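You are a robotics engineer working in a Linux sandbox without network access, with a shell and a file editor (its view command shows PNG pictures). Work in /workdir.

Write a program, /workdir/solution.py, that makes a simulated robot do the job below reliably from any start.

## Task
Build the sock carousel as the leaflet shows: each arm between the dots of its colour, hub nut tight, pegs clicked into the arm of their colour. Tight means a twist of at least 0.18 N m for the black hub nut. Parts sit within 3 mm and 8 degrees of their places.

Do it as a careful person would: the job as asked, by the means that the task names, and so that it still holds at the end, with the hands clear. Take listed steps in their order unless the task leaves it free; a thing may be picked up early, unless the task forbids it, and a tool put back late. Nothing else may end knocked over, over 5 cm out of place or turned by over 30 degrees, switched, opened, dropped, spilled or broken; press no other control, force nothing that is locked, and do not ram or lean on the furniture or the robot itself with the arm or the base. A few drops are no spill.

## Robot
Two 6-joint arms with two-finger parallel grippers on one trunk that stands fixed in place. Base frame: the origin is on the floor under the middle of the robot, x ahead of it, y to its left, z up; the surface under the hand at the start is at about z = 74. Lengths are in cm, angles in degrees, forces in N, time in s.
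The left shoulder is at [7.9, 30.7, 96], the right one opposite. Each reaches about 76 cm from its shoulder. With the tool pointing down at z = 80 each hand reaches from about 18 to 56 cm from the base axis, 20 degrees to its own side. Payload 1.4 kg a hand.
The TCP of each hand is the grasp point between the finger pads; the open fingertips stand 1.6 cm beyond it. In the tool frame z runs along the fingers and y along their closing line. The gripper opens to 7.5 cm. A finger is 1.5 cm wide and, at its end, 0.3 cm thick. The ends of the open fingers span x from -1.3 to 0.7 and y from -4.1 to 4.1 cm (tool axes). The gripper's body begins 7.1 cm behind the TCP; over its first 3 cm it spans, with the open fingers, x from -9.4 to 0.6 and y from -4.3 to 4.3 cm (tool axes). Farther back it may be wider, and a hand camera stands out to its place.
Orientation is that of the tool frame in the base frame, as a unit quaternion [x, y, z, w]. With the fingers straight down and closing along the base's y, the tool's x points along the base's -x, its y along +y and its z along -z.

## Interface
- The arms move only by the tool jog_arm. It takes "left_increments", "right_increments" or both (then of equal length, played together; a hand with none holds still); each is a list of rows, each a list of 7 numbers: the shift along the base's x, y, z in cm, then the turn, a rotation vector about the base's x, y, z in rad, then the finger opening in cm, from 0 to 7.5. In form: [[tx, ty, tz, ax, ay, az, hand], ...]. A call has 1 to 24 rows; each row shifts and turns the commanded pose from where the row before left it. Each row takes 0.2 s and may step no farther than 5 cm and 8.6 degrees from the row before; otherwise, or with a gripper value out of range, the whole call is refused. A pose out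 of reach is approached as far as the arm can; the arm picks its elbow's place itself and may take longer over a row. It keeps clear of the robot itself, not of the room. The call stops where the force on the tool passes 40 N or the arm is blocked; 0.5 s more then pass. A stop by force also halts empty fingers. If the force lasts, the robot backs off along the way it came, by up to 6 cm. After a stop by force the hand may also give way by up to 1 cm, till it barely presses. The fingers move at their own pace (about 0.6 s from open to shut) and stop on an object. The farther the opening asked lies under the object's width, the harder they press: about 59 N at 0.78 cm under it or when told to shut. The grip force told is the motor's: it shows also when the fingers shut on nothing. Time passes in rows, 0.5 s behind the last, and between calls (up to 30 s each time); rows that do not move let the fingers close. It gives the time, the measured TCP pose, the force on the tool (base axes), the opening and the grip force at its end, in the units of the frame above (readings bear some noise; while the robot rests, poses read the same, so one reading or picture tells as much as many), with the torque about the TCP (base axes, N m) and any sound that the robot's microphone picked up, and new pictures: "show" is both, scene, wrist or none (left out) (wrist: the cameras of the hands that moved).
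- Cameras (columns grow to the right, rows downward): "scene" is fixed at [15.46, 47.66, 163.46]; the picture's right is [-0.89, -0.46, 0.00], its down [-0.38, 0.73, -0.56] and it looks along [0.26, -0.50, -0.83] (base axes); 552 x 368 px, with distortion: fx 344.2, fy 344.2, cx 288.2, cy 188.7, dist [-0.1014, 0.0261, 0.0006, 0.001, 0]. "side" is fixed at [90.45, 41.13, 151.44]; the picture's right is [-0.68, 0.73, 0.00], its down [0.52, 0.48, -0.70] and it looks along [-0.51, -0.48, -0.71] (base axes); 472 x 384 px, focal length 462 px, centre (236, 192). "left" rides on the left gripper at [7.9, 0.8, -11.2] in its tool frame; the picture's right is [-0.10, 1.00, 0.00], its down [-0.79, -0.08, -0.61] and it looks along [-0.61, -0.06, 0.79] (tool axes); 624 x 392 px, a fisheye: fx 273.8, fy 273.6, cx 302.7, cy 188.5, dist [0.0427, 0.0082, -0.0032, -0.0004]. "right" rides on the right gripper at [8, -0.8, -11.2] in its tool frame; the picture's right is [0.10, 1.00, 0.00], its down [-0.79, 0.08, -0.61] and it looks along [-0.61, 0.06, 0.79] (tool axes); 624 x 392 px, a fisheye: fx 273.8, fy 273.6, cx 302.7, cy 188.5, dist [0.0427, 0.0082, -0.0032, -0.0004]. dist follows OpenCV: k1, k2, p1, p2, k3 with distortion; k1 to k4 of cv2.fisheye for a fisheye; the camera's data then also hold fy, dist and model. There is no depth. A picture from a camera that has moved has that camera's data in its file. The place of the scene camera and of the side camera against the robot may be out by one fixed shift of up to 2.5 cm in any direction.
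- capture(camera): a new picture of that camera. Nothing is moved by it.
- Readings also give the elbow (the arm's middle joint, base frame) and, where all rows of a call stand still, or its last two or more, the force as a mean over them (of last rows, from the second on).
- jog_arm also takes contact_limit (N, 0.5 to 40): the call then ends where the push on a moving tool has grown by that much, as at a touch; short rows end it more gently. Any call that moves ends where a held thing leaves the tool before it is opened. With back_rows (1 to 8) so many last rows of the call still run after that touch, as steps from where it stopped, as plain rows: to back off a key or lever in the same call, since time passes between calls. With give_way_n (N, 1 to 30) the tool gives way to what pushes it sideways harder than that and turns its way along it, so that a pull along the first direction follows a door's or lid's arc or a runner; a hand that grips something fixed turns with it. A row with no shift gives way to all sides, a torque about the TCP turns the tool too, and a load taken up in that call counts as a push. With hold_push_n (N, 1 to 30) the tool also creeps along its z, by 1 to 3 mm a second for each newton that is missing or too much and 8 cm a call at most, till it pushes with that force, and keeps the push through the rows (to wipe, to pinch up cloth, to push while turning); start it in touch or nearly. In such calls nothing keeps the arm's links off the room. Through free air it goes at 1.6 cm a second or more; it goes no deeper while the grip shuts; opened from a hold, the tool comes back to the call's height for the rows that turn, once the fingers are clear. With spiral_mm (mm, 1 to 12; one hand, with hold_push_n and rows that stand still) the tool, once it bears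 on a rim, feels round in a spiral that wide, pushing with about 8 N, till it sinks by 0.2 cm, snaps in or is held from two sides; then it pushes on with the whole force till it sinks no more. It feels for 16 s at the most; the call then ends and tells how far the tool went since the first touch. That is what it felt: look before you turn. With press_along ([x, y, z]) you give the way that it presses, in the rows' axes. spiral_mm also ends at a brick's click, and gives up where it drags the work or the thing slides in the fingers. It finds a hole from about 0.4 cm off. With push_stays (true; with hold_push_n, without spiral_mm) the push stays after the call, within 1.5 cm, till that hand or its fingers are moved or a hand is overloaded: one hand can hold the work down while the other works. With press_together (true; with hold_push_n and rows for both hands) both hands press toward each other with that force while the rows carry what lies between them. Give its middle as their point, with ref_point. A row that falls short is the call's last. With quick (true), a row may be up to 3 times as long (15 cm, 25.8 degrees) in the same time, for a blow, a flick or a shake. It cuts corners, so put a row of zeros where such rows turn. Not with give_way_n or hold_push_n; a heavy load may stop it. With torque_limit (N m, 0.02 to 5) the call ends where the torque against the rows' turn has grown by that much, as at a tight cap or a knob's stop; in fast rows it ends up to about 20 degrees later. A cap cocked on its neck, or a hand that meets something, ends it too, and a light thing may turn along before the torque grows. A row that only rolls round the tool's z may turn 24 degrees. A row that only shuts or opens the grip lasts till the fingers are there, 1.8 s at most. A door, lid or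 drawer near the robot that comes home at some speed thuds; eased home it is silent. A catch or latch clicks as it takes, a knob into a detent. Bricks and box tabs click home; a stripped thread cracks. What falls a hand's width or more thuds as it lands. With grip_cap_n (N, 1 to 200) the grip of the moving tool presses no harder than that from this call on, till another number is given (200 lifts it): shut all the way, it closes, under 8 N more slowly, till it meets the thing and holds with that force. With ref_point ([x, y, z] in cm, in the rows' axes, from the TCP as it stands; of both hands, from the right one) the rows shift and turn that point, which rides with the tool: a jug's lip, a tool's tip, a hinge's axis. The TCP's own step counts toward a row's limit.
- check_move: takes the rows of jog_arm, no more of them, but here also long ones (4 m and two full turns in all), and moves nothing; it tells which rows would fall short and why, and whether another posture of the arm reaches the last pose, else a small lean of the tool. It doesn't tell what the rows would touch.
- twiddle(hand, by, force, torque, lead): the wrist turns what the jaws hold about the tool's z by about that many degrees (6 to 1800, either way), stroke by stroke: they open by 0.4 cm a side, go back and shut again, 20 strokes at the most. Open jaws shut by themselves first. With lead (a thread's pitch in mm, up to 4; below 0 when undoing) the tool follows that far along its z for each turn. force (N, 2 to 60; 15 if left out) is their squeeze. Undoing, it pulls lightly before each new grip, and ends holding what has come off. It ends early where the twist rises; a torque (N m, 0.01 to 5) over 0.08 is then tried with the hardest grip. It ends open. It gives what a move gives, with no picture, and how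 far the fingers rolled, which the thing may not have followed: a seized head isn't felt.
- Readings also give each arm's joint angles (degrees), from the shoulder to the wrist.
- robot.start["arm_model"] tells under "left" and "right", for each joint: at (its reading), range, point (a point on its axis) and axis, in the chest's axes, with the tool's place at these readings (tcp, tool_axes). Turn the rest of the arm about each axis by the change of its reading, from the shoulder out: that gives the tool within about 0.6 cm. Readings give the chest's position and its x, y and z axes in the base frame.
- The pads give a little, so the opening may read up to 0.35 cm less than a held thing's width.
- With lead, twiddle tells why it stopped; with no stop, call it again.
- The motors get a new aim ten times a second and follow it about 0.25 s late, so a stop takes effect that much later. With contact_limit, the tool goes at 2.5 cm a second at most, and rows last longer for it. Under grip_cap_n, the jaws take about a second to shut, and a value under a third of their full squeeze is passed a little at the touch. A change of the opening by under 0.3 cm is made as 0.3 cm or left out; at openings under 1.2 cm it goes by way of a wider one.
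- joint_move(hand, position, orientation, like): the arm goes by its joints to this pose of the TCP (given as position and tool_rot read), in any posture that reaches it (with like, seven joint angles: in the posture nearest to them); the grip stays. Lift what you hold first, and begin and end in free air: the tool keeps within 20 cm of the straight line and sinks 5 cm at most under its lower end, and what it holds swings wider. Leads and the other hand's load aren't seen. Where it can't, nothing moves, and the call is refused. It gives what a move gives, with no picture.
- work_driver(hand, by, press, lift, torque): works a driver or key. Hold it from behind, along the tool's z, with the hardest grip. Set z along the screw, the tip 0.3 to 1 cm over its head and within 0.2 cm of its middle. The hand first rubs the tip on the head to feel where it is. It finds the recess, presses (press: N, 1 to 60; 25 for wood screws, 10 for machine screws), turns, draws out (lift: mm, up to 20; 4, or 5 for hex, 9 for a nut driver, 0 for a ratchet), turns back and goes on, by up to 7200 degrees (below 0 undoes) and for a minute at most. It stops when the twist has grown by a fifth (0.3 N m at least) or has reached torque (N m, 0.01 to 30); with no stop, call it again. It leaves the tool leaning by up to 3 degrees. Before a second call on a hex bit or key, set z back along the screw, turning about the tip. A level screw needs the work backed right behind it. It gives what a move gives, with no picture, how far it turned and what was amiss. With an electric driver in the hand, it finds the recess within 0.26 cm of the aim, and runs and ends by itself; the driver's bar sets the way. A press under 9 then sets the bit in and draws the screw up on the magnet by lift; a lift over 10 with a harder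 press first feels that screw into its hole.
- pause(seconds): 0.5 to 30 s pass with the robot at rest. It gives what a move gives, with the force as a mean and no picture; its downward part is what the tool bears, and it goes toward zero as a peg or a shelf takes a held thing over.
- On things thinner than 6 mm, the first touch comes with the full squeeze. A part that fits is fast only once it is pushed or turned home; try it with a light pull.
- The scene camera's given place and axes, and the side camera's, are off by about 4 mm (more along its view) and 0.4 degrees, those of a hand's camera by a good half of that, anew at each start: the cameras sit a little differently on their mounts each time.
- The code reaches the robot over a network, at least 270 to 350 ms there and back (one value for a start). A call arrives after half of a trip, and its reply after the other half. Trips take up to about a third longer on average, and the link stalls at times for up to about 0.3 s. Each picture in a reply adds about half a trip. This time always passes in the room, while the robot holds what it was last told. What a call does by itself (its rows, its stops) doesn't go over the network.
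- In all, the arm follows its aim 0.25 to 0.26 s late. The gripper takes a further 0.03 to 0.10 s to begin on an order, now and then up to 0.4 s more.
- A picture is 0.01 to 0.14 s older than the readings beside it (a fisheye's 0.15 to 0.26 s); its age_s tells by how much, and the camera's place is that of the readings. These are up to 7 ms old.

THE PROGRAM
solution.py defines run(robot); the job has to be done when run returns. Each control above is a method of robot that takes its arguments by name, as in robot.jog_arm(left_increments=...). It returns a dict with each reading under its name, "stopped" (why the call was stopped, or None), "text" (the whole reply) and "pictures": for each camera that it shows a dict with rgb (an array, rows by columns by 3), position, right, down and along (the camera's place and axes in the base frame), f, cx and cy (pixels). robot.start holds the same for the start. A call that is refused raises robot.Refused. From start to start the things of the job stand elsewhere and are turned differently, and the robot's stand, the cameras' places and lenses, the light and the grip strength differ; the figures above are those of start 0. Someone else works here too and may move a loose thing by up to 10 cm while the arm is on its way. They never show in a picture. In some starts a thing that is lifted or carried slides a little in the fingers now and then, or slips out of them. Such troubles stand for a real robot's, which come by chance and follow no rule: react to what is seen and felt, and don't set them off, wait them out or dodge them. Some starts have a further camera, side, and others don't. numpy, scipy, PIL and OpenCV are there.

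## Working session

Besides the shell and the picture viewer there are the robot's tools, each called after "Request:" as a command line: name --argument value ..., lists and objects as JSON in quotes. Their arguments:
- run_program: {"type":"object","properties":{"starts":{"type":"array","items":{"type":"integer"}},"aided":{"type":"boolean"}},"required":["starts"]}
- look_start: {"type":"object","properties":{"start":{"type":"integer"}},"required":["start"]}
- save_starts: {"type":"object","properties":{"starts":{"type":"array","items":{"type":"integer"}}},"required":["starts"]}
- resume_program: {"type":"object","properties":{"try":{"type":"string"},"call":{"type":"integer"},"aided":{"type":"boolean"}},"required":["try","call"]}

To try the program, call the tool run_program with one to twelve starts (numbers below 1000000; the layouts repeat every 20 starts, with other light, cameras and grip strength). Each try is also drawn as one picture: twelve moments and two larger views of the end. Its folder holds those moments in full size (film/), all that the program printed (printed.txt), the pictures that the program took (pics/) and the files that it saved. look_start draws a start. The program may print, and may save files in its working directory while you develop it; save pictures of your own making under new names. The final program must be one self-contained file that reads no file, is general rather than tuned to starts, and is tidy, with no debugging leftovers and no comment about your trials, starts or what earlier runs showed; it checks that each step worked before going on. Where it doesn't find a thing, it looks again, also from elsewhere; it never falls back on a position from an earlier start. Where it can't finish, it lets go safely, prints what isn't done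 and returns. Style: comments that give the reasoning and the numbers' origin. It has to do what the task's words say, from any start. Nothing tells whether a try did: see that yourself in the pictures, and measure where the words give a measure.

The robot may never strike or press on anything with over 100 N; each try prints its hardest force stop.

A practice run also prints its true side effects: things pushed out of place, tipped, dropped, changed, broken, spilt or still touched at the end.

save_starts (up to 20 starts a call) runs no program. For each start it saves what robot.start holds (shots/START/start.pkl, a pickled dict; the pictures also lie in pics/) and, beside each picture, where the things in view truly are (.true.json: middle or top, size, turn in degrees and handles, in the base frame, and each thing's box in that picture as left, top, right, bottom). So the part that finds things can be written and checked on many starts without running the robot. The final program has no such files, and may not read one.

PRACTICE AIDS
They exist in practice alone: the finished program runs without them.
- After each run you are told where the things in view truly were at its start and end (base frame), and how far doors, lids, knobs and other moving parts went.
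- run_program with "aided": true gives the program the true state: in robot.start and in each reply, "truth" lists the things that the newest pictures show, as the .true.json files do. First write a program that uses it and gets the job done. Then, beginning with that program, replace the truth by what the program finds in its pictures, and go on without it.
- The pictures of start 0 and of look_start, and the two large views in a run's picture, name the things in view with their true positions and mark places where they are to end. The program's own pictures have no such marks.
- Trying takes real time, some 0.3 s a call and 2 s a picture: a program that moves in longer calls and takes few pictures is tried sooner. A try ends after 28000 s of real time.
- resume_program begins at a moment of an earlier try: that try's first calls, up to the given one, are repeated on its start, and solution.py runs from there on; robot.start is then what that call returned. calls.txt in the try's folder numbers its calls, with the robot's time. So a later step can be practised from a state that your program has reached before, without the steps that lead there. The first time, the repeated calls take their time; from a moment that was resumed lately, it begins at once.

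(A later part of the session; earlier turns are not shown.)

```bash
cd /workdir/dev; cat src/p3.py
```

```text
# ------------------------------------------------------------------------- vision

# Convex pieces of a shut finger and of the gripper's body, in the tool frame.
FINGER_END = [(0.75, 0, 1.75), (0.75, 0.3, 1.75), (-1, 0, 1.75), (-1, 0.3, 1.75),
              (0.7, 0.8, -1), (-4.6, 0, -4.1)]
FINGER_ROOT = [(0.75, 0, 1.75), (0.7, 0.8, -1), (0.7, 2.5, -4.8), (0.9, 2.5, -6.6),
               (0.9, 0, -6.6), (-4.6, 0, -4.1), (-4.6, 2.5, -4.8), (-6, 0, -6.6), (-6, 2.5, -6.6)]
PALM = list(itertools.product((0.7, -9), (-5, -2.5, 0, 2.5, 5), (-6.1, -13)))
EDGE_ERROR = 0.6  # px; generous, since neighbouring edge points err alike


def sample(image, pixels):
    pixels = pixels.astype(np.float32)
    return cv2.remap(image, pixels[..., 0], pixels[..., 1], cv2.INTER_LINEAR,
                     borderMode=cv2.BORDER_REPLICATE)


class Outline:
    """The edge points of some bodies that a view should show."""

    def __init__(self, view, bodies, scene):
        eye = view.frame()[:3, 3]
        self.owner = np.repeat(range(len(bodies)), [len(body.shape.edges) for body in bodies])
        edges = np.vstack([body.shape.edges for body in bodies])
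        self.local, self.tint = edges[:, :3], edges[:, 12].astype(int)
        frames = np.array([body.frame() for body in bodies])[self.owner]
        turned = edges[:, :12].reshape(-1, 4, 3) @ frames[:, :3, :3].transpose(0, 2, 1)
        self.points, tangent = turned[:, 0] + frames[:, :3, 3], turned[:, 1]
        first, second = turned[:, 2], turned[:, 3]
        self.pixels = view.project(self.points)
        across = (view.project(self.points + 0.01 * tangent) - self.pixels)[:, ::-1] * [1, -1]
        out = np.where(edges[:, 13:] > 0, second, first + second)
        out = view.project(self.points + 0.01 * out) - self.pixels
        self.normals = across / np.linalg.norm(across, axis=1)[:, None]
        self.normals *= np.sign((out * across).sum(1))[:, None]

        sight = eye - self.points
        outline = (first * sight).sum(1) * (second * sight).sum(1) < 0
        near = np.linalg.norm(sight, axis=1) < 48  # farther off, a part is under 8 px wide
        mark = edges[:, 13] > 0
        # A held arm's far hole shows in the narrow gap between the fingers.
        margin = np.where(mark & (self.tint == TINTS.index("dark")), 1, 5)
        self.keep((outline | mark) & near & view.shows(self.pixels, margin))
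        self.keep(self.unhidden(eye, bodies, scene))

    def keep(self, chosen):
        for name in ("owner", "local", "tint", "points", "pixels", "normals"):
            setattr(self, name, getattr(self, name)[chosen])

    def unhidden(self, eye, bodies, scene):
        """Which points have nothing before them, and nothing of their tint behind."""
        boxes = Boxes(scene)
        depth = np.linalg.norm(self.points - eye, axis=1)[:, None]
        hits = boxes.hits(eye, (self.points - eye) / depth, 0.1)
        other = np.array([[a is not b for b in scene] for a in bodies])
        alike = np.array([[b.tint == tint or {b.tint, tint} in LOOKALIKES for b in scene]
                          for tint in TINTS])
        before = (hits < depth - 0.45) & (boxes.middles[:, 2] > MAT)
        behind = np.isfinite(hits) & alike[self.tint][:, boxes.owners]
        foreign = other[self.owner][:, boxes.owners]
        return ~((before | behind) & foreign | (hits < depth - 1.5) & boxes.screens).any(1)


class View:
    """A picture by a hand's camera. The hand's frame is one of the things fitted."""

    def __init__(self, picture, hand):
        self.hand = hand
        self.focal = np.array([picture["f"], picture["fy"]])
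        self.centre = np.array([picture["cx"], picture["cy"]])
        self.distortion = picture["dist"]
        camera = at(*picture["position"])
        axes = np.transpose([picture["right"], picture["down"], picture["along"]])
        camera[:3, :3] = Rotation.from_matrix(axes).as_matrix()
        self.mount = at(y=hand.askew) @ inverse(hand.reading) @ camera
        rgb = np.asarray(picture["rgb"], np.float32) / 255
        self.size = np.array(rgb.shape[1::-1])
        self.light = rgb ** 2.2  # blur mixes light, not pixel values
        self.free = self.free_pixels()
        self.maps = self.tint_maps(rgb)
        self.expected, self.confirmed = {}, {}

    def frame(self):
        return self.hand.frame() @ self.mount

    def project(self, points):
        x, y, z = np.moveaxis(carry(inverse(self.frame()), points), -1, 0)
        radius = np.hypot(x, y) + 1e-9
        angle = np.arctan2(radius, z)
        bent = angle * np.polyval([*self.distortion[::-1], 1], np.minimum(angle, 1.5) ** 2)
        return np.stack([x, y], -1) * (bent / radius)[..., None] * self.focal + self.centre

    def free_pixels(self):
        """How far each pixel is from the gripper and from the lens's dark corners."""
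        free = np.zeros(self.size[::-1], np.uint8)
        cv2.circle(free, self.centre.round().astype(int), 290, 1, -1)
        free[[0, -1]] = 0
        pieces = [PALM] + [(np.array(piece) + [0, self.hand.width / 2, 0]) * [1, side, 1]
                           for piece in (FINGER_END, FINGER_ROOT) for side in (1, -1)]
        for piece in pieces:
            pixels = self.project(carry(self.hand.frame(), piece)).round().astype(np.int32)
            cv2.fillConvexPoly(free, cv2.convexHull(pixels), 0)
        return cv2.distanceTransform(free, cv2.DIST_L2, 5)

    def shows(self, pixels, margin=5):
        spot = np.clip(pixels.round(), 0, self.size - 1).astype(int)
        return self.free[spot[..., 1], spot[..., 0]] > margin

    def tint_maps(self, rgb):
        """For each tint, a map that steps down by about 1 where a thing of that tint ends."""
        # Mat, table and wheel are grey and fill most of the view, which gives the cast.
        usable = rgb[(self.free > 5) & (rgb.max(-1) < 0.96)][::7] + 0.01
        rgb = rgb / np.median(usable / usable.mean(1, keepdims=True), 0)
        hue, saturation, _ = cv2.split(cv2.cvtColor(rgb, cv2.COLOR_RGB2HSV))
        vivid = np.clip((saturation - 0.1) / 0.25, 0, 1)  # glare leaves tops as pale as 0.25
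        maps = [vivid * np.clip(1.5 - np.abs(wrapped(hue - middle)) / width, 0, 1)
                for middle, width in HUES.values()]
        return np.array(maps + [np.log(rgb.min(-1) + 0.04), -1.5 * np.log(rgb.mean(-1) + 0.04)])

    def tinted(self, tints, pixels, maps=None):
        """Each row of pixels, looked up in the map of its tint."""
        maps = self.maps if maps is None else maps
        pixels = np.clip(pixels, 0, self.size - 1)
        pixels[..., 1] += np.asarray(tints)[:, None] * self.size[1]
        return sample(maps.reshape(-1, self.size[0]), pixels)

    def find_edges(self, outline, reaches):
        """How far out along its normal each point's edge lies, and whether there is one."""
        def along(offsets):
            return outline.pixels[:, None] + offsets[..., None] * outline.normals[:, None]

        offsets = np.arange(-reaches.max() - 2, reaches.max() + 2.1, 0.5)
        profile = self.tinted(outline.tint, along(offsets))
        steps = (profile[:, :-8] + profile[:, 1:-7] - profile[:, 7:-1] - profile[:, 8:]) / 2
        offsets = offsets[4:-4]
        far = np.abs(offsets) / reaches[:, None]
        steps = np.where(far <= 1, np.minimum(steps, 0.6) + 0.2 * steps, 0)
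        best = np.argmax(steps * (1 - 0.3 * far ** 2), 1)
        found, offset = steps[np.arange(len(best)), best] > 0.33, offsets[best]
        # The share of the inner colour across the blur places the edge within a pixel.
        window = np.linspace(-2.5, 2.5, 11)
        for _ in range(2):
            profile = sample(self.light, along(offset[:, None] + window))
            profile = profile - profile[:, -1:]
            share = (profile * profile[:, :1]).sum(-1)
            share /= share[:, :1] + 1e-9
            offset = offset + np.clip(share.sum(1) / 2 - 2.75, -1.5, 1.5)
        return offset, found

    def best_move(self, bodies, scene, moves, weights):
        """That one of the moves (frames) which best takes the bodies onto their edges."""
        outline = Outline(self, bodies, scene)
        outline.keep(slice(None, None, 1 + len(outline.points) // 150))
        if not len(outline.points):
            return at()
        moved = outline.points @ moves[:, :3, :3].transpose(0, 2, 1) + moves[:, None, :3, 3]
        pixels = self.project(moved.transpose(1, 0, 2))
        blurred = np.array([cv2.GaussianBlur(layer, None, 2) for layer in self.maps])
        inner, outer = (self.tinted(outline.tint, pixels + side * outline.normals[:, None], blurred)
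                        for side in (-3, 3))
        score = (np.clip(inner - outer, 0, 0.7) * self.shows(pixels, 1)).sum(0)
        return moves[np.argmax(score * weights)]

    def align(self, bodies, scene):
        """Shift the hand sideways to where the outlines best meet the picture."""
        shifts = np.array(list(itertools.product(np.arange(-2.4, 2.5, 0.3), repeat=2)))
        move = self.best_move(bodies, scene, np.array([at(*shift) for shift in shifts]),
                              1 - 0.02 * (shifts ** 2).sum(1))
        self.hand.put(inverse(move) @ self.hand.frame(), self.hand.spread)

    def fit(self, bodies, scene, reaches=(10, 6, 3, 2), steady=()):
        """Move the hand and the bodies, each within its slack, onto the picture's edges.
        These are sought within each of the reaches in turn; those of steady just nearby."""
        for reach in reaches:
            outline = Outline(self, bodies, scene)
            self.expected = {body: (outline.owner == i).sum() for i, body in enumerate(bodies)}
            self.confirmed = dict.fromkeys(bodies, 0)
            if not len(outline.points):
                return
            limits = np.array([min(reach, 3) if body in steady else reach for body in bodies])
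            offset, found = self.find_edges(outline, limits[outline.owner])
            outline.pixels = outline.pixels + offset[:, None] * outline.normals
            outline.keep(found)
            for _ in range(3):
                misses = self.improve(outline, bodies, reach / 5)
            for owner in outline.owner[np.abs(misses) < 1]:
                self.confirmed[bodies[owner]] += 1

    def improve(self, outline, bodies, softness):
        """One Gauss-Newton step; edges that miss by over softness count little."""
        movable = list(dict.fromkeys(link for body in [self.hand, *bodies]
                                     for link in body.lineage() if link.spread.any()))
        frames = np.array([body.frame() for body in bodies])[outline.owner]
        points = (frames[:, :3, :3] @ outline.local[..., None])[..., 0] + frames[:, :3, 3]
        probes = self.project(points[:, None] + 0.01 * np.eye(4)[:, 1:])
        probes = ((probes - outline.pixels[:, None]) * outline.normals[:, None]).sum(-1)
        misses, slope = probes[:, 0], (probes[:, 1:] - probes[:, :1]) / 0.01
        columns = []
        for link in movable:
            frame = link.frame()
            moment = np.radians(np.cross(points - frame[:3, 3], slope))
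            effect = np.hstack([slope @ frame[:3, :3], moment @ frame[:3, :3]]) @ link.spread
            # The camera rides on the hand, so the hand's move shifts all but what it holds.
            rides = np.array([link in body.lineage() for body in bodies], float)
            columns.append(effect * (rides[outline.owner, None] - (link is self.hand)))
        matrix = np.hstack(columns)
        weighted = matrix.T / (1 + (misses / softness) ** 2) / max(EDGE_ERROR, softness) ** 2
        offsets = np.concatenate([link.offset for link in movable])
        offsets -= np.linalg.solve(weighted @ matrix + np.eye(len(offsets)),
                                   weighted @ misses + offsets)
        for link, offset in zip(movable, offsets.reshape(-1, 6)):
            link.offset = offset
        return misses

    def count(self, *bodies):
        """How many edge points of these bodies the last fit looked for."""
        return sum(self.expected.get(body, 0) for body in bodies)

    def support(self, *bodies):
        """The share of them that it found."""
        return sum(self.confirmed.get(body, 0) for body in bodies) / max(self.count(*bodies), 1)

    def search(self, probes, height, yaws, cell, area, hidden=None):
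        """Slide a pattern over a level plane; gives its best frame and score.

        probes lists (tint, points, weight): the score sums weight times the mean of the
        tint's map at the points. area is a frame with half a length and width about it.
        """
        middle, half_x, half_y = area
        radius = math.ceil(max(np.linalg.norm(p, axis=1).max() for _, p, _ in probes) / cell)
        xs, ys = (np.arange(-half - radius * cell, half + radius * cell, cell)
                  for half in (half_x, half_y))
        grid = np.stack(np.meshgrid(xs, ys, height, indexing="ij"), -1)[:, :, 0]
        pixels = self.project(carry(middle, grid))
        seen = self.shows(pixels)
        if hidden is not None:
            seen &= sample(hidden, pixels) == 0
        layers = {}
        for tint in {tint for tint, _, _ in probes}:
            layer = sample(self.maps[TINTS.index(tint)], pixels)
            layers[tint] = np.where(seen, layer, np.median(layer))
        best = at(), -np.inf
        for yaw in yaws:
            score = 0
            for tint, points, weight in probes:
                kernel = np.zeros((2 * radius + 1,) * 2, np.float32)
                cells = (carry(turn(2, yaw), points) / cell).round().astype(int) + radius
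                np.add.at(kernel, (cells[:, 0], cells[:, 1]), weight / len(points))
                score = score + cv2.filter2D(layers[tint], -1, kernel)
            score = score[radius:-radius, radius:-radius]
            i, j = np.unravel_index(np.argmax(score), score.shape)
            if score[i, j] > best[1]:
                best = middle @ at(xs[i + radius], ys[j + radius], 0, yaw), score[i, j]
        return best


def ring(radius):
    return radius * spokes(np.arange(0, 360, 5))


def border(length, width):
    corners = rectangle(length, width)
    return np.vstack([np.linspace(a, b, math.ceil(np.linalg.norm(b - a) / 0.3), endpoint=False)
                      for a, b in zip(corners, np.roll(corners, -1, 0))])
```

```bash
cd /workdir/dev; cat src/p4.py
```

```text
class Kit:
    """The model of the board, the wheel and the parts, and the searches that fill it."""

    def __init__(self):
        self.wheel = Body("wheel", "white", wheel_shape())
        self.board = Body("board", "mat", board_shape())
        self.racks = [Body("rack", "wood", rack_shape()) for _ in RACKS]
        for rack, (x, y) in zip(self.racks, RACKS):
            rack.put(at(x, y), slack((0.05, 0.05, 0), (0, 0, 0.3)), self.board)
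        self.arms = {colour: Body("arm", colour, arm_shape(colour)) for colour in BEARINGS}
        self.pegs = [Body("peg", colour, peg_shape(colour)) for colour in 2 * list(BEARINGS)]
        self.nut = Body("nut", "dark", nut_shape())
        self.known = []  # the bodies whose places are known

    def learn(self, *bodies):
        self.known += [body for body in bodies if body not in self.known]

    def forget(self, body):
        self.known = [other for other in self.known if other is not body]

    def on_board(self, margin=8.0):
        """The area to search for a part: the board and the table just round it."""
        return self.board.frame(), 14.6 + margin, 38.7 + margin

    def keep_fit(self, view):
        """What lies loose and was seen well is next expected where it lies now."""
        for body in self.known:
            if body.parent is None and body.spread.any():
                if view.support(body) > 0.3 and view.confirmed[body] > len(body.shape.edges) / 12:
                    body.put(body.local(), LOOSE)
                body.offset = np.zeros(6)

    def find_base(self, view):
        """Find the wheel and the board afresh, and the hand with them. The board as first
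        seen fixes the frame for both hands."""
        hand, wheel, board = view.hand, self.wheel, self.board
        before = [body.frame() for body in (hand, wheel, board)]
        found = self.find_wheel(view) and self.find_board(view)
        if found and board in self.known:
            shift = before[2] @ inverse(board.frame())
            before = [shift @ body.frame() for body in (hand, wheel, board)]
        elif found:
            before = [body.frame() for body in (hand, wheel, board)]
            self.learn(wheel, board, *self.racks)
        for body, frame, spread in zip((hand, wheel, board), before, (WANDER, LOOSE, FIXED)):
            body.put(frame, spread)
        return found

    def find_wheel(self, view):
        wheel, hand = self.wheel, view.hand
        rim = [("white", ring(13.3), 1), ("white", ring(11.2), -0.5), ("white", ring(15.4), -0.5)]
        dots = [(colour, carry(turn(2, bearing), np.vstack([ring(0.5) + [RIM_PIN, side, 0]
                                                            for side in (1.62, -1.62)])), 1)
                for colour, bearing in BEARINGS.items()]
        scene = [wheel] + [body for body in self.known if body.lineage()[-1] in (wheel, hand)]
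        # The hand's true tilt is up to 6 degrees off its reading, which warps the rim.
        believed, guesses = hand.frame(), []
        for twist in itertools.product([0], [0], (-2, 0, 2), (-4, 0, 4), (-4, 0, 4), [0]):
            hand.put(nudged(believed, twist), FIXED)
            guesses.append((*view.search(rim, RIM_TOP, [0], 0.5, (at(45, 0, MAT), 20, 28)),
                            hand.frame()))
        for found, _, guess in sorted(guesses, key=lambda entry: -entry[1])[:4]:
            hand.put(guess, FIXED)
            found, _ = view.search(dots, RIM_TOP, range(0, 360, 4), 0.4, (found, 1.3, 1.3))
            wheel.put(found, FIXED)
            hand.put(guess, slack((2, 2, 2), (5, 5, 5)))
            view.fit([wheel], scene, (16, 12, 8, 5, 3, 2))
            if view.count(wheel) > 80 and view.support(wheel) > 0.65:
                return True
        return False

    def find_board(self, view):
        """The mat is dark on a light table. Its racks are on the side away from the robot."""
        mat = [("dark", border(27.6, 75.6), 1), ("dark", border(31.2, 79.2), -1)]
        middle = at(*self.wheel.frame()[:3, 3])
        found, _ = view.search(mat, 0, range(-90, 90, 3), 0.6, (middle, 11, 11))
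        self.board.put(found, ROUGH)
        bodies = [self.wheel, self.board, *self.racks]
        view.fit(bodies, bodies + [body for body in self.known if body.parent])
        return view.support(self.board) > 0.5

    def read_racks(self, view, side):
        """Each side's two racks hold one peg of each colour; match colours to holes."""
        pegs = self.pegs[:6] if side < 0 else self.pegs[6:]
        holes = [(rack, at(0, y, RACKED_FOOT)) for rack in self.racks
                 if rack.anchor[1, 3] * side > 0 for y in (-RACK_PITCH, 0, RACK_PITCH)]
        axis = np.outer(np.linspace(2.5, 6.8, 12), UP)
        shares = []
        for rack, hole in holes:
            pixels = view.project(carry(rack.frame() @ hole, axis))
            shares.append([(sample(view.maps[TINTS.index(peg.tint)], pixels[None])
                            * view.shows(pixels)).mean() for peg in pegs])
        for i, j in zip(*linear_sum_assignment(shares, maximize=True)):
            if shares[i][j] > 0.6 and pegs[j] not in self.known:
                pegs[j].put(holes[i][1], UPRIGHT, holes[i][0])
                self.learn(pegs[j])

    def covered(self, view, tints):
        """The pixels that show known parts of these tints."""
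        mask = np.zeros(view.size[::-1], np.uint8)
        signs = np.array(list(itertools.product((1, -1), repeat=3)))
        for body in self.known:
            if body.tint in tints:
                for box, half in zip(body.frame() @ body.shape.boxes, body.shape.halves):
                    pixels = view.project(carry(box, signs * (half + 0.3)))
                    cv2.fillConvexPoly(mask, cv2.convexHull(pixels.round().astype(np.int32)), 1)
        return mask

    def try_place(self, view, part, frame, spread=ROUGH):
        """Take a place that a search gave only if the part's outline fits there."""
        hand = view.hand
        hand_spread = hand.spread
        hand.put(hand.frame(), FIXED)
        part.put(frame, spread)
        view.fit([part], self.known + [part], (6, 4, 3, 2))
        hand.put(hand.frame(), hand_spread)
        part.put(part.frame(), LOOSE)
        if view.expected[part] >= 12 and view.support(part) > (0.4 if part is self.nut else 0.55):
            self.learn(part)
        return part in self.known

    def find_in_hand(self, view):
        """The held part may have slid or swung between the pads; keep the better fit."""
        hand, part = view.hand, view.hand.held
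        anchor, spread, before = part.anchor, part.spread, view.confirmed[part]
        pads = hand.frame() @ at(z=1)
        shifts = np.arange(-1.25, 1.3, 0.25)
        twists = np.array(list(itertools.product(shifts, [0], shifts, [0], range(-21, 22, 3), [0])))
        moves = np.array([pads @ screw(twist) @ inverse(pads) for twist in twists])
        weights = 1 - 0.1 * ((twists / [1.25, 1, 1.25, 1, 21, 1]) ** 2).sum(1)
        move = view.best_move([part], self.known, moves, weights)
        part.put(inverse(hand.frame()) @ move @ part.frame(), 3 * spread, hand)
        view.fit(self.known, self.known, (5, 3, 2))
        better = view.confirmed[part] > 1.2 * before + 2
        part.put(part.local() if better else anchor, spread, hand)
        view.fit(self.known, self.known, (3, 2))

    def find_arm(self, view, arm):
        bar = [(arm.tint, border(11.4, 0.6), 1), (arm.tint, border(13.8, 3.4), -1)]
        hidden = self.covered(view, (arm.tint, "wood"))
        found, score = view.search(bar, 0.8, range(0, 180, 5), 0.3, self.on_board(), hidden)
        return score > 0.45 and self.try_place(view, arm, found)

    def find_parts(self, view):
        """Search a fitted view for all parts whose places are not known."""
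        for side in (1, -1):
            self.read_racks(view, side)
        for arm in self.arms.values():
            if arm not in self.known:
                self.find_arm(view, arm)
        if self.nut not in self.known:
            self.find_nut(view)

    def find_nut(self, view):
        """Its body hardly stands out from the mat, but its bore is the blackest spot."""
        bore = [("dark", ring(0.25), 1), ("dark", ring(1.1), -0.6), ("dark", ring(3.8), -0.4)]
        bore += [(tint, ring(0.9), -6) for tint in BEARINGS]  # not a hole in a coloured part
        found, score = view.search(bore, NUT_HEIGHT, [0], 0.15, self.on_board(4))
        return score > 1.05 and self.try_place(view, self.nut, found)
```

```bash
cd /workdir/dev; cat src/p5.py src/p6.py
```

```text
# ------------------------------------------------------------------------- motion

# How far each joint trails its aim, going up and going down, from friction (measured).
LAG_UP = np.array([0.45, 1.35, 1.0, 1.9, 0.85, 0.65])
LAG_DOWN = np.array([0.45, 1.6, 1.1, 1.05, 0.85, 0.65])
STIFFNESS = np.array([80, 80, 80, 10, 10, 10])  # N m per radian (measured)
RUN_UP = 2.5  # the length of a settling stroke


def gripper_balls(opening):
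    """Balls (x, y, z, radius) that fill the gripper, its camera and its wrist."""
    balls = []
    # Slices of a finger: z, thickness, front x, back x.
    for z, thick, front, back in ((1.45, 0.3, 0.6, -1.0), (0.3, 0.55, 0.6, -1.8),
                                  (-1, 0.8, 0.6, -2.7), (-2.5, 1.4, 0.6, -3.6),
                                  (-4.3, 2.2, 0.6, -4.7)):
        for x in np.linspace(front - thick / 2, back + thick / 2, 3):
            balls += [(x, side * (opening + thick) / 2, z, thick / 2) for side in (1, -1)]
    balls += itertools.product((-0.5, -3, -6, -8.3), (-3.8, -1.3, 1.3, 3.8), (-7.3, -10), [1.2])
    balls += [(8.8, y, -12.4, 2.0) for y in (-0.8, 0.8)]  # the hands mirror each other
    balls += [(x, 0, -12.6, 1.2) for x in (2, 4, 6)] + [(-4.4, 0, z, 4.0) for z in (-14, -19)]
    return np.array(balls)


def body_balls(body):
    """Balls along the longest side of a part's boxes, in the part's own frame."""
    balls = []
    for box, half in zip(body.shape.boxes, body.shape.halves):
        radius, longest = np.sort(half)[1], np.argmax(half)
        span = half[longest] - radius
        for along in np.linspace(-span, span, 1 + math.ceil(span / 0.7)):
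            balls.append((*carry(box, along * np.eye(3)[longest]), min(radius, 1.5)))
    return np.array(balls)


class Hand(Body):
    """One arm. As a body, it is the tool's true frame as far as that is known."""

    def __init__(self, robot, name):
        super().__init__(name + " hand", "dark", Shape())
        self.robot, self.name = robot, name
        self.side = 1 if name == "left" else -1
        self.root = at(*(np.round(robot.start["chest position"]) + [6, 30 * self.side, 0]))
        # The true frame is that of the read joints plus six angle errors, then shifted.
        self.errors = np.zeros(9)
        self.doubt = np.diag([2.0] + [3.0] * 5 + [1.5] * 3) ** 2
        self.snapped = False
        self.read(robot.start)
        self.aim, self.opening = self.reading, min(self.width, 7.5)
        self.joints_seen, self.lag = self.joints, np.zeros(6)
        self.held, self.parked = None, False
        self.askew = 0.0  # the camera's error along the closing line, found by gripping

    def read(self, reply):
        self.reply = reply
        self.snapped |= "heard: snap" in reply.get("text", "")
        self.reading = at(*reply[self.name + "_position"])
        self.reading[:3, :3] = Rotation.from_quat(reply[self.name + "_tool_rot"]).as_matrix()
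        self.joints = joints_for(inverse(self.root) @ self.reading)
        self.width = reply[self.name + "_grip_width"]
        self.put(self.frame_at(self.joints), WANDER)

    def frame_at(self, joints):
        return at(*self.errors[6:]) @ self.root @ tool_at(joints + self.errors[:6])

    def solve(self, frame):
        """The joint readings that put the tool at a true frame; None if there are none."""
        joints = joints_for(inverse(at(*self.errors[6:]) @ self.root) @ frame)
        if joints is None:
            return None
        joints = joints - self.errors[:6]
        return joints if (LOWEST < joints).all() and (joints < HIGHEST).all() else None

    def reach(self, frame):
        joints = self.solve(frame)
        if joints is None:
            raise Trouble(f"the {self} cannot reach its aim")
        return joints

    def calibrate(self):
        """Explain the frame that a picture gave by the errors (a Kalman filter step).
        The errors change with posture, by about a degree across the board."""
        seen, before = self.frame(), self.errors
        moved = min(np.abs(self.joints - self.joints_seen).max(), 80)
        self.doubt += np.diag([0.15 + 0.012 * moved] * 6 + [0.03 + 0.003 * moved] * 3) ** 2
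        for _ in range(4):
            effect = np.hstack([jacobian(self.joints + self.errors[:6]), np.eye(6, 3)])
            gain = self.doubt @ effect.T @ inverse(effect @ self.doubt @ effect.T + 1e-4 * np.eye(6))
            miss = gap(self.frame_at(self.joints), seen)
            self.errors = before + gain @ (miss + effect @ (self.errors - before))
        self.doubt = (np.eye(9) - gain @ effect) @ self.doubt
        self.joints_seen = self.joints
        self.put(self.frame_at(self.joints), WANDER)

    def recentre(self, point):
        """A point seen to be gripped lies midway between the fingers. Half of what the
        camera says otherwise is put down to its mount."""
        aside = carry(inverse(self.frame()), point)[1] / 2
        self.askew -= aside
        self.put(self.frame() @ at(y=aside), WANDER)
        self.calibrate()

    def picture(self):
        return View(self.robot.capture(camera=self.name)["pictures"][self.name], self)

    def aimed_joints(self):
        return joints_for(inverse(self.root) @ self.aim)

    def send(self, path):
        """Aim at these joint angles, one row each."""
        rows = []
        for joints in path:
            goal = self.root @ tool_at(joints)
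            step = gap(self.aim, goal)
            count = max(1, math.ceil(np.linalg.norm(step[:3]) / 4.8),
                        math.ceil(np.linalg.norm(step[3:]) / 8.4))  # a row's limits
            shift = np.round(step[:3] / count, 2)  # the robot rounds likewise
            row = [*shift, *np.radians(step[3:] / count), self.opening]
            rows += count * [[float(number) for number in row]]
            goal[:3, 3] = self.aim[:3, 3] + count * shift
            self.aim = goal
        for first in range(0, len(rows), 24):
            reply = self.robot.jog_arm(**{self.name + "_increments": rows[first:first + 24]})
            self.read(reply)
            if reply["stopped"]:
                self.aim, self.lag = self.reading, np.zeros(6)
                raise Trouble(f"the {self} was stopped: {reply['stopped']}")

    def follow(self, path, force=0):
        """Move through these joint angles, each aim leading by the friction's lag."""
        aims, last = [], self.joints
        for joints in path:
            step, last = joints - last, joints
            self.lag = np.where(step > 0.1, LAG_UP, np.where(step < -0.1, -LAG_DOWN, self.lag))
            aims.append(joints + self.lag + self.push_offset(force, joints))
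        self.send(aims)

    def relax(self):
        """Aim at where the arm is, so that it neither pushes nor springs when it lets go."""
        self.lag = np.zeros(6)
        self.send([self.joints])

    def set_opening(self, opening):
        self.opening = opening
        self.send([self.aimed_joints()] * 2)

    def let_go(self, opening):
        self.relax()
        self.set_opening(opening)
        self.held = None

    def rise(self, height):
        path = self.climb(self.frame(), self.frame()[2, 3] + height)
        if path is None:
            raise Trouble(f"the {self} cannot rise")
        self.follow(path[1:])

    def balls(self):
        balls = gripper_balls(self.width)
        if self.held:
            part = body_balls(self.held)
            part[:, :3] = carry(self.held.local(), part[:, :3])
            balls = np.vstack([balls, part])
        return balls

    def raised(self, frame, height):
        """The joints for a frame lifted to a height. The reach shrinks with height, so
        the tool leans outward as far as it must."""
        lifted = at(z=height - frame[2, 3]) @ frame
        out = lifted[:3, 3] - self.root[:3, 3]
        axis = np.cross(out, UP) / np.linalg.norm(out[:2])
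        for lean in range(0, 41, 2):
            joints = self.solve(nudged(lifted, np.r_[0, 0, 0, lean * axis]))
            if joints is not None and (joints[2] > 38 or height <= frame[2, 3]):
                return joints
        return None

    def climb(self, frame, height):
        """The path straight up from a frame to a height; None if it is out of reach."""
        count = max(math.ceil((height - frame[2, 3]) / 1.5), 0)
        path = [self.raised(frame, z) for z in np.linspace(frame[2, 3], height, count + 1)]
        return None if any(joints is None for joints in path) else path

    def sweep(self, start, end, pace=3.5):
        """A path on which all joints turn evenly; pace is in cm a row."""
        step = gap(self.frame_at(start), self.frame_at(end))
        length = max(np.linalg.norm(step[:3]), np.linalg.norm(step[3:]) / 2)
        count = math.ceil(length / pace) + 2
        share = np.linspace(0, 1, count + 1)[1:]
        share -= 0.6 * np.sin(2 * np.pi * share) / (2 * np.pi)  # a gentle start and end
        return list(start + np.outer(share, end - start))

    def stroke(self, goal, way, bias):
        """Come down on a frame so that friction holds each joint back by a known amount:
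        all first back off against their way, then creep along it."""
        line = [self.reach(at(z=z) @ goal) for z in np.linspace(RUN_UP, 0, 9)]
        lag = np.where(way > 0, LAG_UP, -LAG_DOWN)
        back = line[0] - lag - way + bias
        self.lag = lag + bias
        self.send([(self.aimed_joints() + back) / 2, back, back, line[0] + bias]
                  + [joints + self.lag for joints in line])
        return line[-1] - self.joints

    def descent(self, depth):
        """The aims that go on straight down from the present aim."""
        frame, aimed = self.frame(), self.aimed_joints()
        depths = np.linspace(0, depth, 2 + int(abs(depth) / 0.3))[1:]
        return [aimed + self.reach(at(z=-down) @ frame) - self.joints for down in depths]

    def wiggle(self):
        """Aims that rock the tool about the vertical while it circles by some millimetres.
        Friction swallows about half of both."""
        aimed, steer = self.aimed_joints(), inverse(jacobian(self.joints + self.errors[:6]))
        phases = np.linspace(0, 2 * np.pi, 17)[1:-1]
        return [aimed + steer @ [0.45 * np.sin(phase), 0.45 * np.sin(2 * phase), 0,
                                 0, 0, 2.5 * np.sin(3 * phase)] for phase in phases] + [aimed]

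    def push_offset(self, force, joints):
        """By how much the aim must lie beyond the joints for a plain downward force."""
        levers = np.degrees(jacobian(joints + self.errors[:6])[2]) / 100
        return np.degrees(-force * levers / STIFFNESS)


# ------------------------------------------------------------------------ the job

class Kind:
    """How a kind of part is handled. Heights are over the part's own origin."""

    def __init__(self, tips, top, opening, widths, marks, in_hand):
        self.tips, self.top = tips, top  # how low the fingertips go, and what they pass
        self.hover = top - tips + 0.6  # from the grasp up to where the fingers are clear
        self.opening, self.widths = opening, widths  # to come with; read when it is held
        self.marks = np.array(marks, float)  # the points that have to meet their places
        self.pivot = (tips + 0.8) * UP  # the middle of the pads
        self.in_hand = slack(*in_hand, self.pivot)
        self.play = 2 * np.array(in_hand[1])  # how far the shutting fingers may turn it

    def grasp(self, yaw, lean):
        """The tool's frame. The pads' middle is 1 beyond the TCP and 0.7 from their end."""
        low = 0.7 * math.cos(math.radians(lean)) + 0.75 * abs(math.sin(math.radians(lean)))
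        return at(z=self.tips + low) @ pointing(yaw, lean) @ at(z=-1)


KINDS = {
    "arm": Kind(0.3, COLLAR_TOP, 3.4, (1.0, 1.6), [(HOLE, 0, 0), (-HOLE, 0, 0)],
                ((0.15, 0.15, 0.06), (1.5, 1.5, 1.5))),
    "peg": Kind(3.9, 7.2, 3.2, (0.8, 1.4), [(0, 0, 0)], ((0.12, 0.1, 0.05), (1.5, 2, 2))),
    "nut": Kind(0.65, NUT_HEIGHT, 5.4, (2.8, 3.6), [(0, 0, 0)], ((0.15, 0.15, 0.06), (0, 0, 0))),
}

# Places to look from, 21 over the board: x, y towards the hand's side, yaw and lean.
LOOKOUTS = [(-10, 23, 0, 4), (-6, 27, 0, 25), (-14, 8, 0, 0), (-6, 5, -10, 20),
            (-14, 36, 15, 0), (-2, 38, 10, 20), (-18, 22, 0, -5), (0, 18, -20, 28)]


def strain(joints):
    """A cost for postures near the joints' limits, where the arm steers worst."""
    excess = [60 - joints[2], abs(joints[3]) - 65, abs(joints[4]) - 45, abs(joints[5]) - 85]
    return (np.maximum(excess, 0) ** 2).sum() / 25


class Builder:
    def __init__(self, robot):
        self.robot, self.kit = robot, Kit()
        self.hands = [Hand(robot, "right"), Hand(robot, "left")]
        self.fitted = []
        self.origin = None  # where the part in hand was taken from
        self.idling = []  # the twists read while the nut ran free

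    # -- getting about

    def clearance(self, frames, balls, ignore=()):
        """The least room between balls on the tool, at any of these frames, and the scene."""
        points = np.vstack([carry(frame, balls[:, :3]) for frame in frames])
        kit = self.kit
        bodies = [b for b in kit.known if b not in ignore and b.lineage()[-1] not in self.hands]
        room = Boxes(bodies).distance(points) if bodies else np.full(len(points), np.inf)
        if kit.board in kit.known:
            # The leaflet stands 4 cm or more beyond the board and leans away from it.
            x, _, z = carry(inverse(kit.board.frame()), points).T
            room = np.minimum(room, 18.0 + 0.2 * z - x)
        return (room - np.tile(balls[:, 3], len(frames))).min()

    def route(self, hand, start, goal, balls):
        """Up, across and down, as low as is safe: a part that slips out falls least."""
        best, floor = (-np.inf, None), max(start[2, 3], goal[2, 3])
        for height in floor + np.arange(0, 16, 1.5):
            up, down = hand.climb(start, height), hand.climb(goal, height)
            if up is None or down is None:
                continue
            across = hand.sweep(up[-1], down[-1], pace=1.2)
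            room = self.clearance([hand.frame_at(joints) for joints in across], balls)
            if room > best[0]:
                across = hand.sweep(up[-1], down[-1])
                best = room, up[1:] + up[-1:] + across + down[::-1]
            if room > 2.0:  # the arm may stray or sag by over a centimetre on its way
                break
        return best

    def travel(self, hand, goal):
        for other in self.hands:
            if other is not hand:
                self.park(other)
        room, path = self.route(hand, hand.frame(), goal, hand.balls())
        if room < 0.5:
            raise Trouble(f"no clear way for the {hand}")
        hand.parked = False
        hand.follow(path)

    def park(self, hand):
        """Out of the other hand's way, and clear of the work."""
        if hand.parked:
            return
        goal = at(25, 44 * hand.side, MAT + 21) @ pointing(25 * hand.side, 0)
        room, path = self.route(hand, hand.frame(), goal, hand.balls())
        if room < 0.5:
            raise Trouble(f"no clear way for the {hand}")
        hand.follow(path)
        hand.parked = True

    # -- looking

    def look(self, hand):
        """Take a picture, and correct the hand's frame and the model by it."""
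        kit, view = self.kit, hand.picture()
        standing = [body for body in kit.known if body is not hand.held]
        view.align(standing, kit.known)
        view.fit(kit.known, kit.known, steady=[b for b in kit.known if b.parent is hand])
        # The wheel may have been moved, so it has to fit as well as the rest does.
        on_wheel = [body for body in standing if kit.wheel in body.lineage()]
        groups = on_wheel, [body for body in standing if body not in on_wheel]
        if view.support(*standing) < 0.45 or any(
                view.count(*group) > 60 and view.support(*group) < 0.3 for group in groups):
            hand.put(hand.frame_at(hand.joints), WANDER)
            raise Lost(hand)
        kit.keep_fit(view)
        hand.calibrate()
        return view

    def locate(self, hand):
        """Let a hand find the wheel and the board, from one place after another."""
        kit, side = self.kit, hand.side
        if not hand.held:
            hand.opening = 7.5
        for x, y, yaw, lean in ((33, 6, -10, 15), (30, 14, 0, 8), (32, -2, -25, 22),
                                (28, 2, -20, 0), (32, 20, -25, 22)):
            self.travel(hand, at(x, y * side, MAT + 24) @ pointing(yaw * side, lean))
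            view = hand.picture()
            if kit.find_base(view):
                view.fit(kit.known, kit.known)
                kit.keep_fit(view)
                hand.calibrate()
                kit.find_parts(view)
                return
        raise Trouble(f"the {hand}'s camera does not find the wheel and the board")

    def scout(self, parts, near):
        """Look over the board, first near a point, till these parts are found."""
        kit, lookouts = self.kit, []
        for hand, (x, y, yaw, lean) in itertools.product(self.hands, LOOKOUTS):
            frame = kit.board.frame() @ at(x, y * hand.side, 21)
            frame = at(*frame[:3, 3]) @ pointing(yaw * hand.side, lean)
            if hand.solve(frame) is not None:
                lookouts.append((hand, frame))
        lookouts.sort(key=lambda entry: np.linalg.norm(entry[1][:2, 3] - near[:2]))
        for hand, frame in lookouts:
            if all(part in kit.known for part in parts):
                return
            hand.opening = 7.5
            self.travel(hand, frame)
            kit.find_parts(self.look(hand))
        if any(part not in kit.known for part in parts):
            raise Trouble(f"the {parts[0]} is not to be found")

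    def survey(self):
        """Find all parts. Each hand looks at its own end of the board, from two places."""
        for hand in self.hands:
            self.locate(hand)
            for x, y, yaw, lean in LOOKOUTS[:2]:
                frame = self.kit.board.frame() @ at(x, y * hand.side, 21)
                self.travel(hand, at(*frame[:3, 3]) @ pointing(yaw * hand.side, lean))
                self.kit.find_parts(self.look(hand))

    # -- planning

    def grasps(self, part):
        """Ways to have a part in hand: (hand, the tool's frame on the part, cost)."""
        if part.parent in self.hands:
            yield part.parent, inverse(part.local()), 0
            return
        kind = KINDS[part.kind]
        yaws = range(0, 360, 30) if part.kind == "nut" else (0, 180)
        for hand, yaw, lean in itertools.product(self.hands, yaws, range(-15, 51, 5)):
            grasp = kind.grasp(yaw, lean)
            ends = [hand.solve(at(z=z) @ part.frame() @ grasp) for z in (0, kind.hover + RUN_UP)]
            if all(joints is not None for joints in ends):
                yield hand, grasp, abs(lean - 5) + max(lean - 30, 0) + strain(ends[1])

    def plan(self, part, goals):
        """The cheapest (cost, hand, grasp, goal) that takes a part to one of the goals."""
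        balls = gripper_balls(KINDS[part.kind].opening)
        options = []
        for (hand, grasp, cost), goal in itertools.product(self.grasps(part), goals):
            ends = [hand.solve(at(z=z) @ goal @ grasp) for z in (0, 2 + RUN_UP)]
            if all(joints is not None for joints in ends):
                twist = 0.05 * (abs(ends[0][4]) + abs(ends[0][5]))
                options.append((cost + strain(ends[1]) + twist, hand, grasp, goal))
        best = None
        for cost, hand, grasp, goal in sorted(options, key=lambda option: option[0]):
            if best and cost > best[0]:
                break
            sites = [goal] if hand.held else [part.frame(), goal]
            frames = [at(z=z) @ site @ grasp for site in sites for z in (0.8, 3)]
            room = self.clearance(frames, balls, [part])
            cost += 25 * max(1.1 - room, 0)
            if room > 0.25 and (not best or cost < best[0]):
                best = cost, hand, grasp, goal
        return best
```

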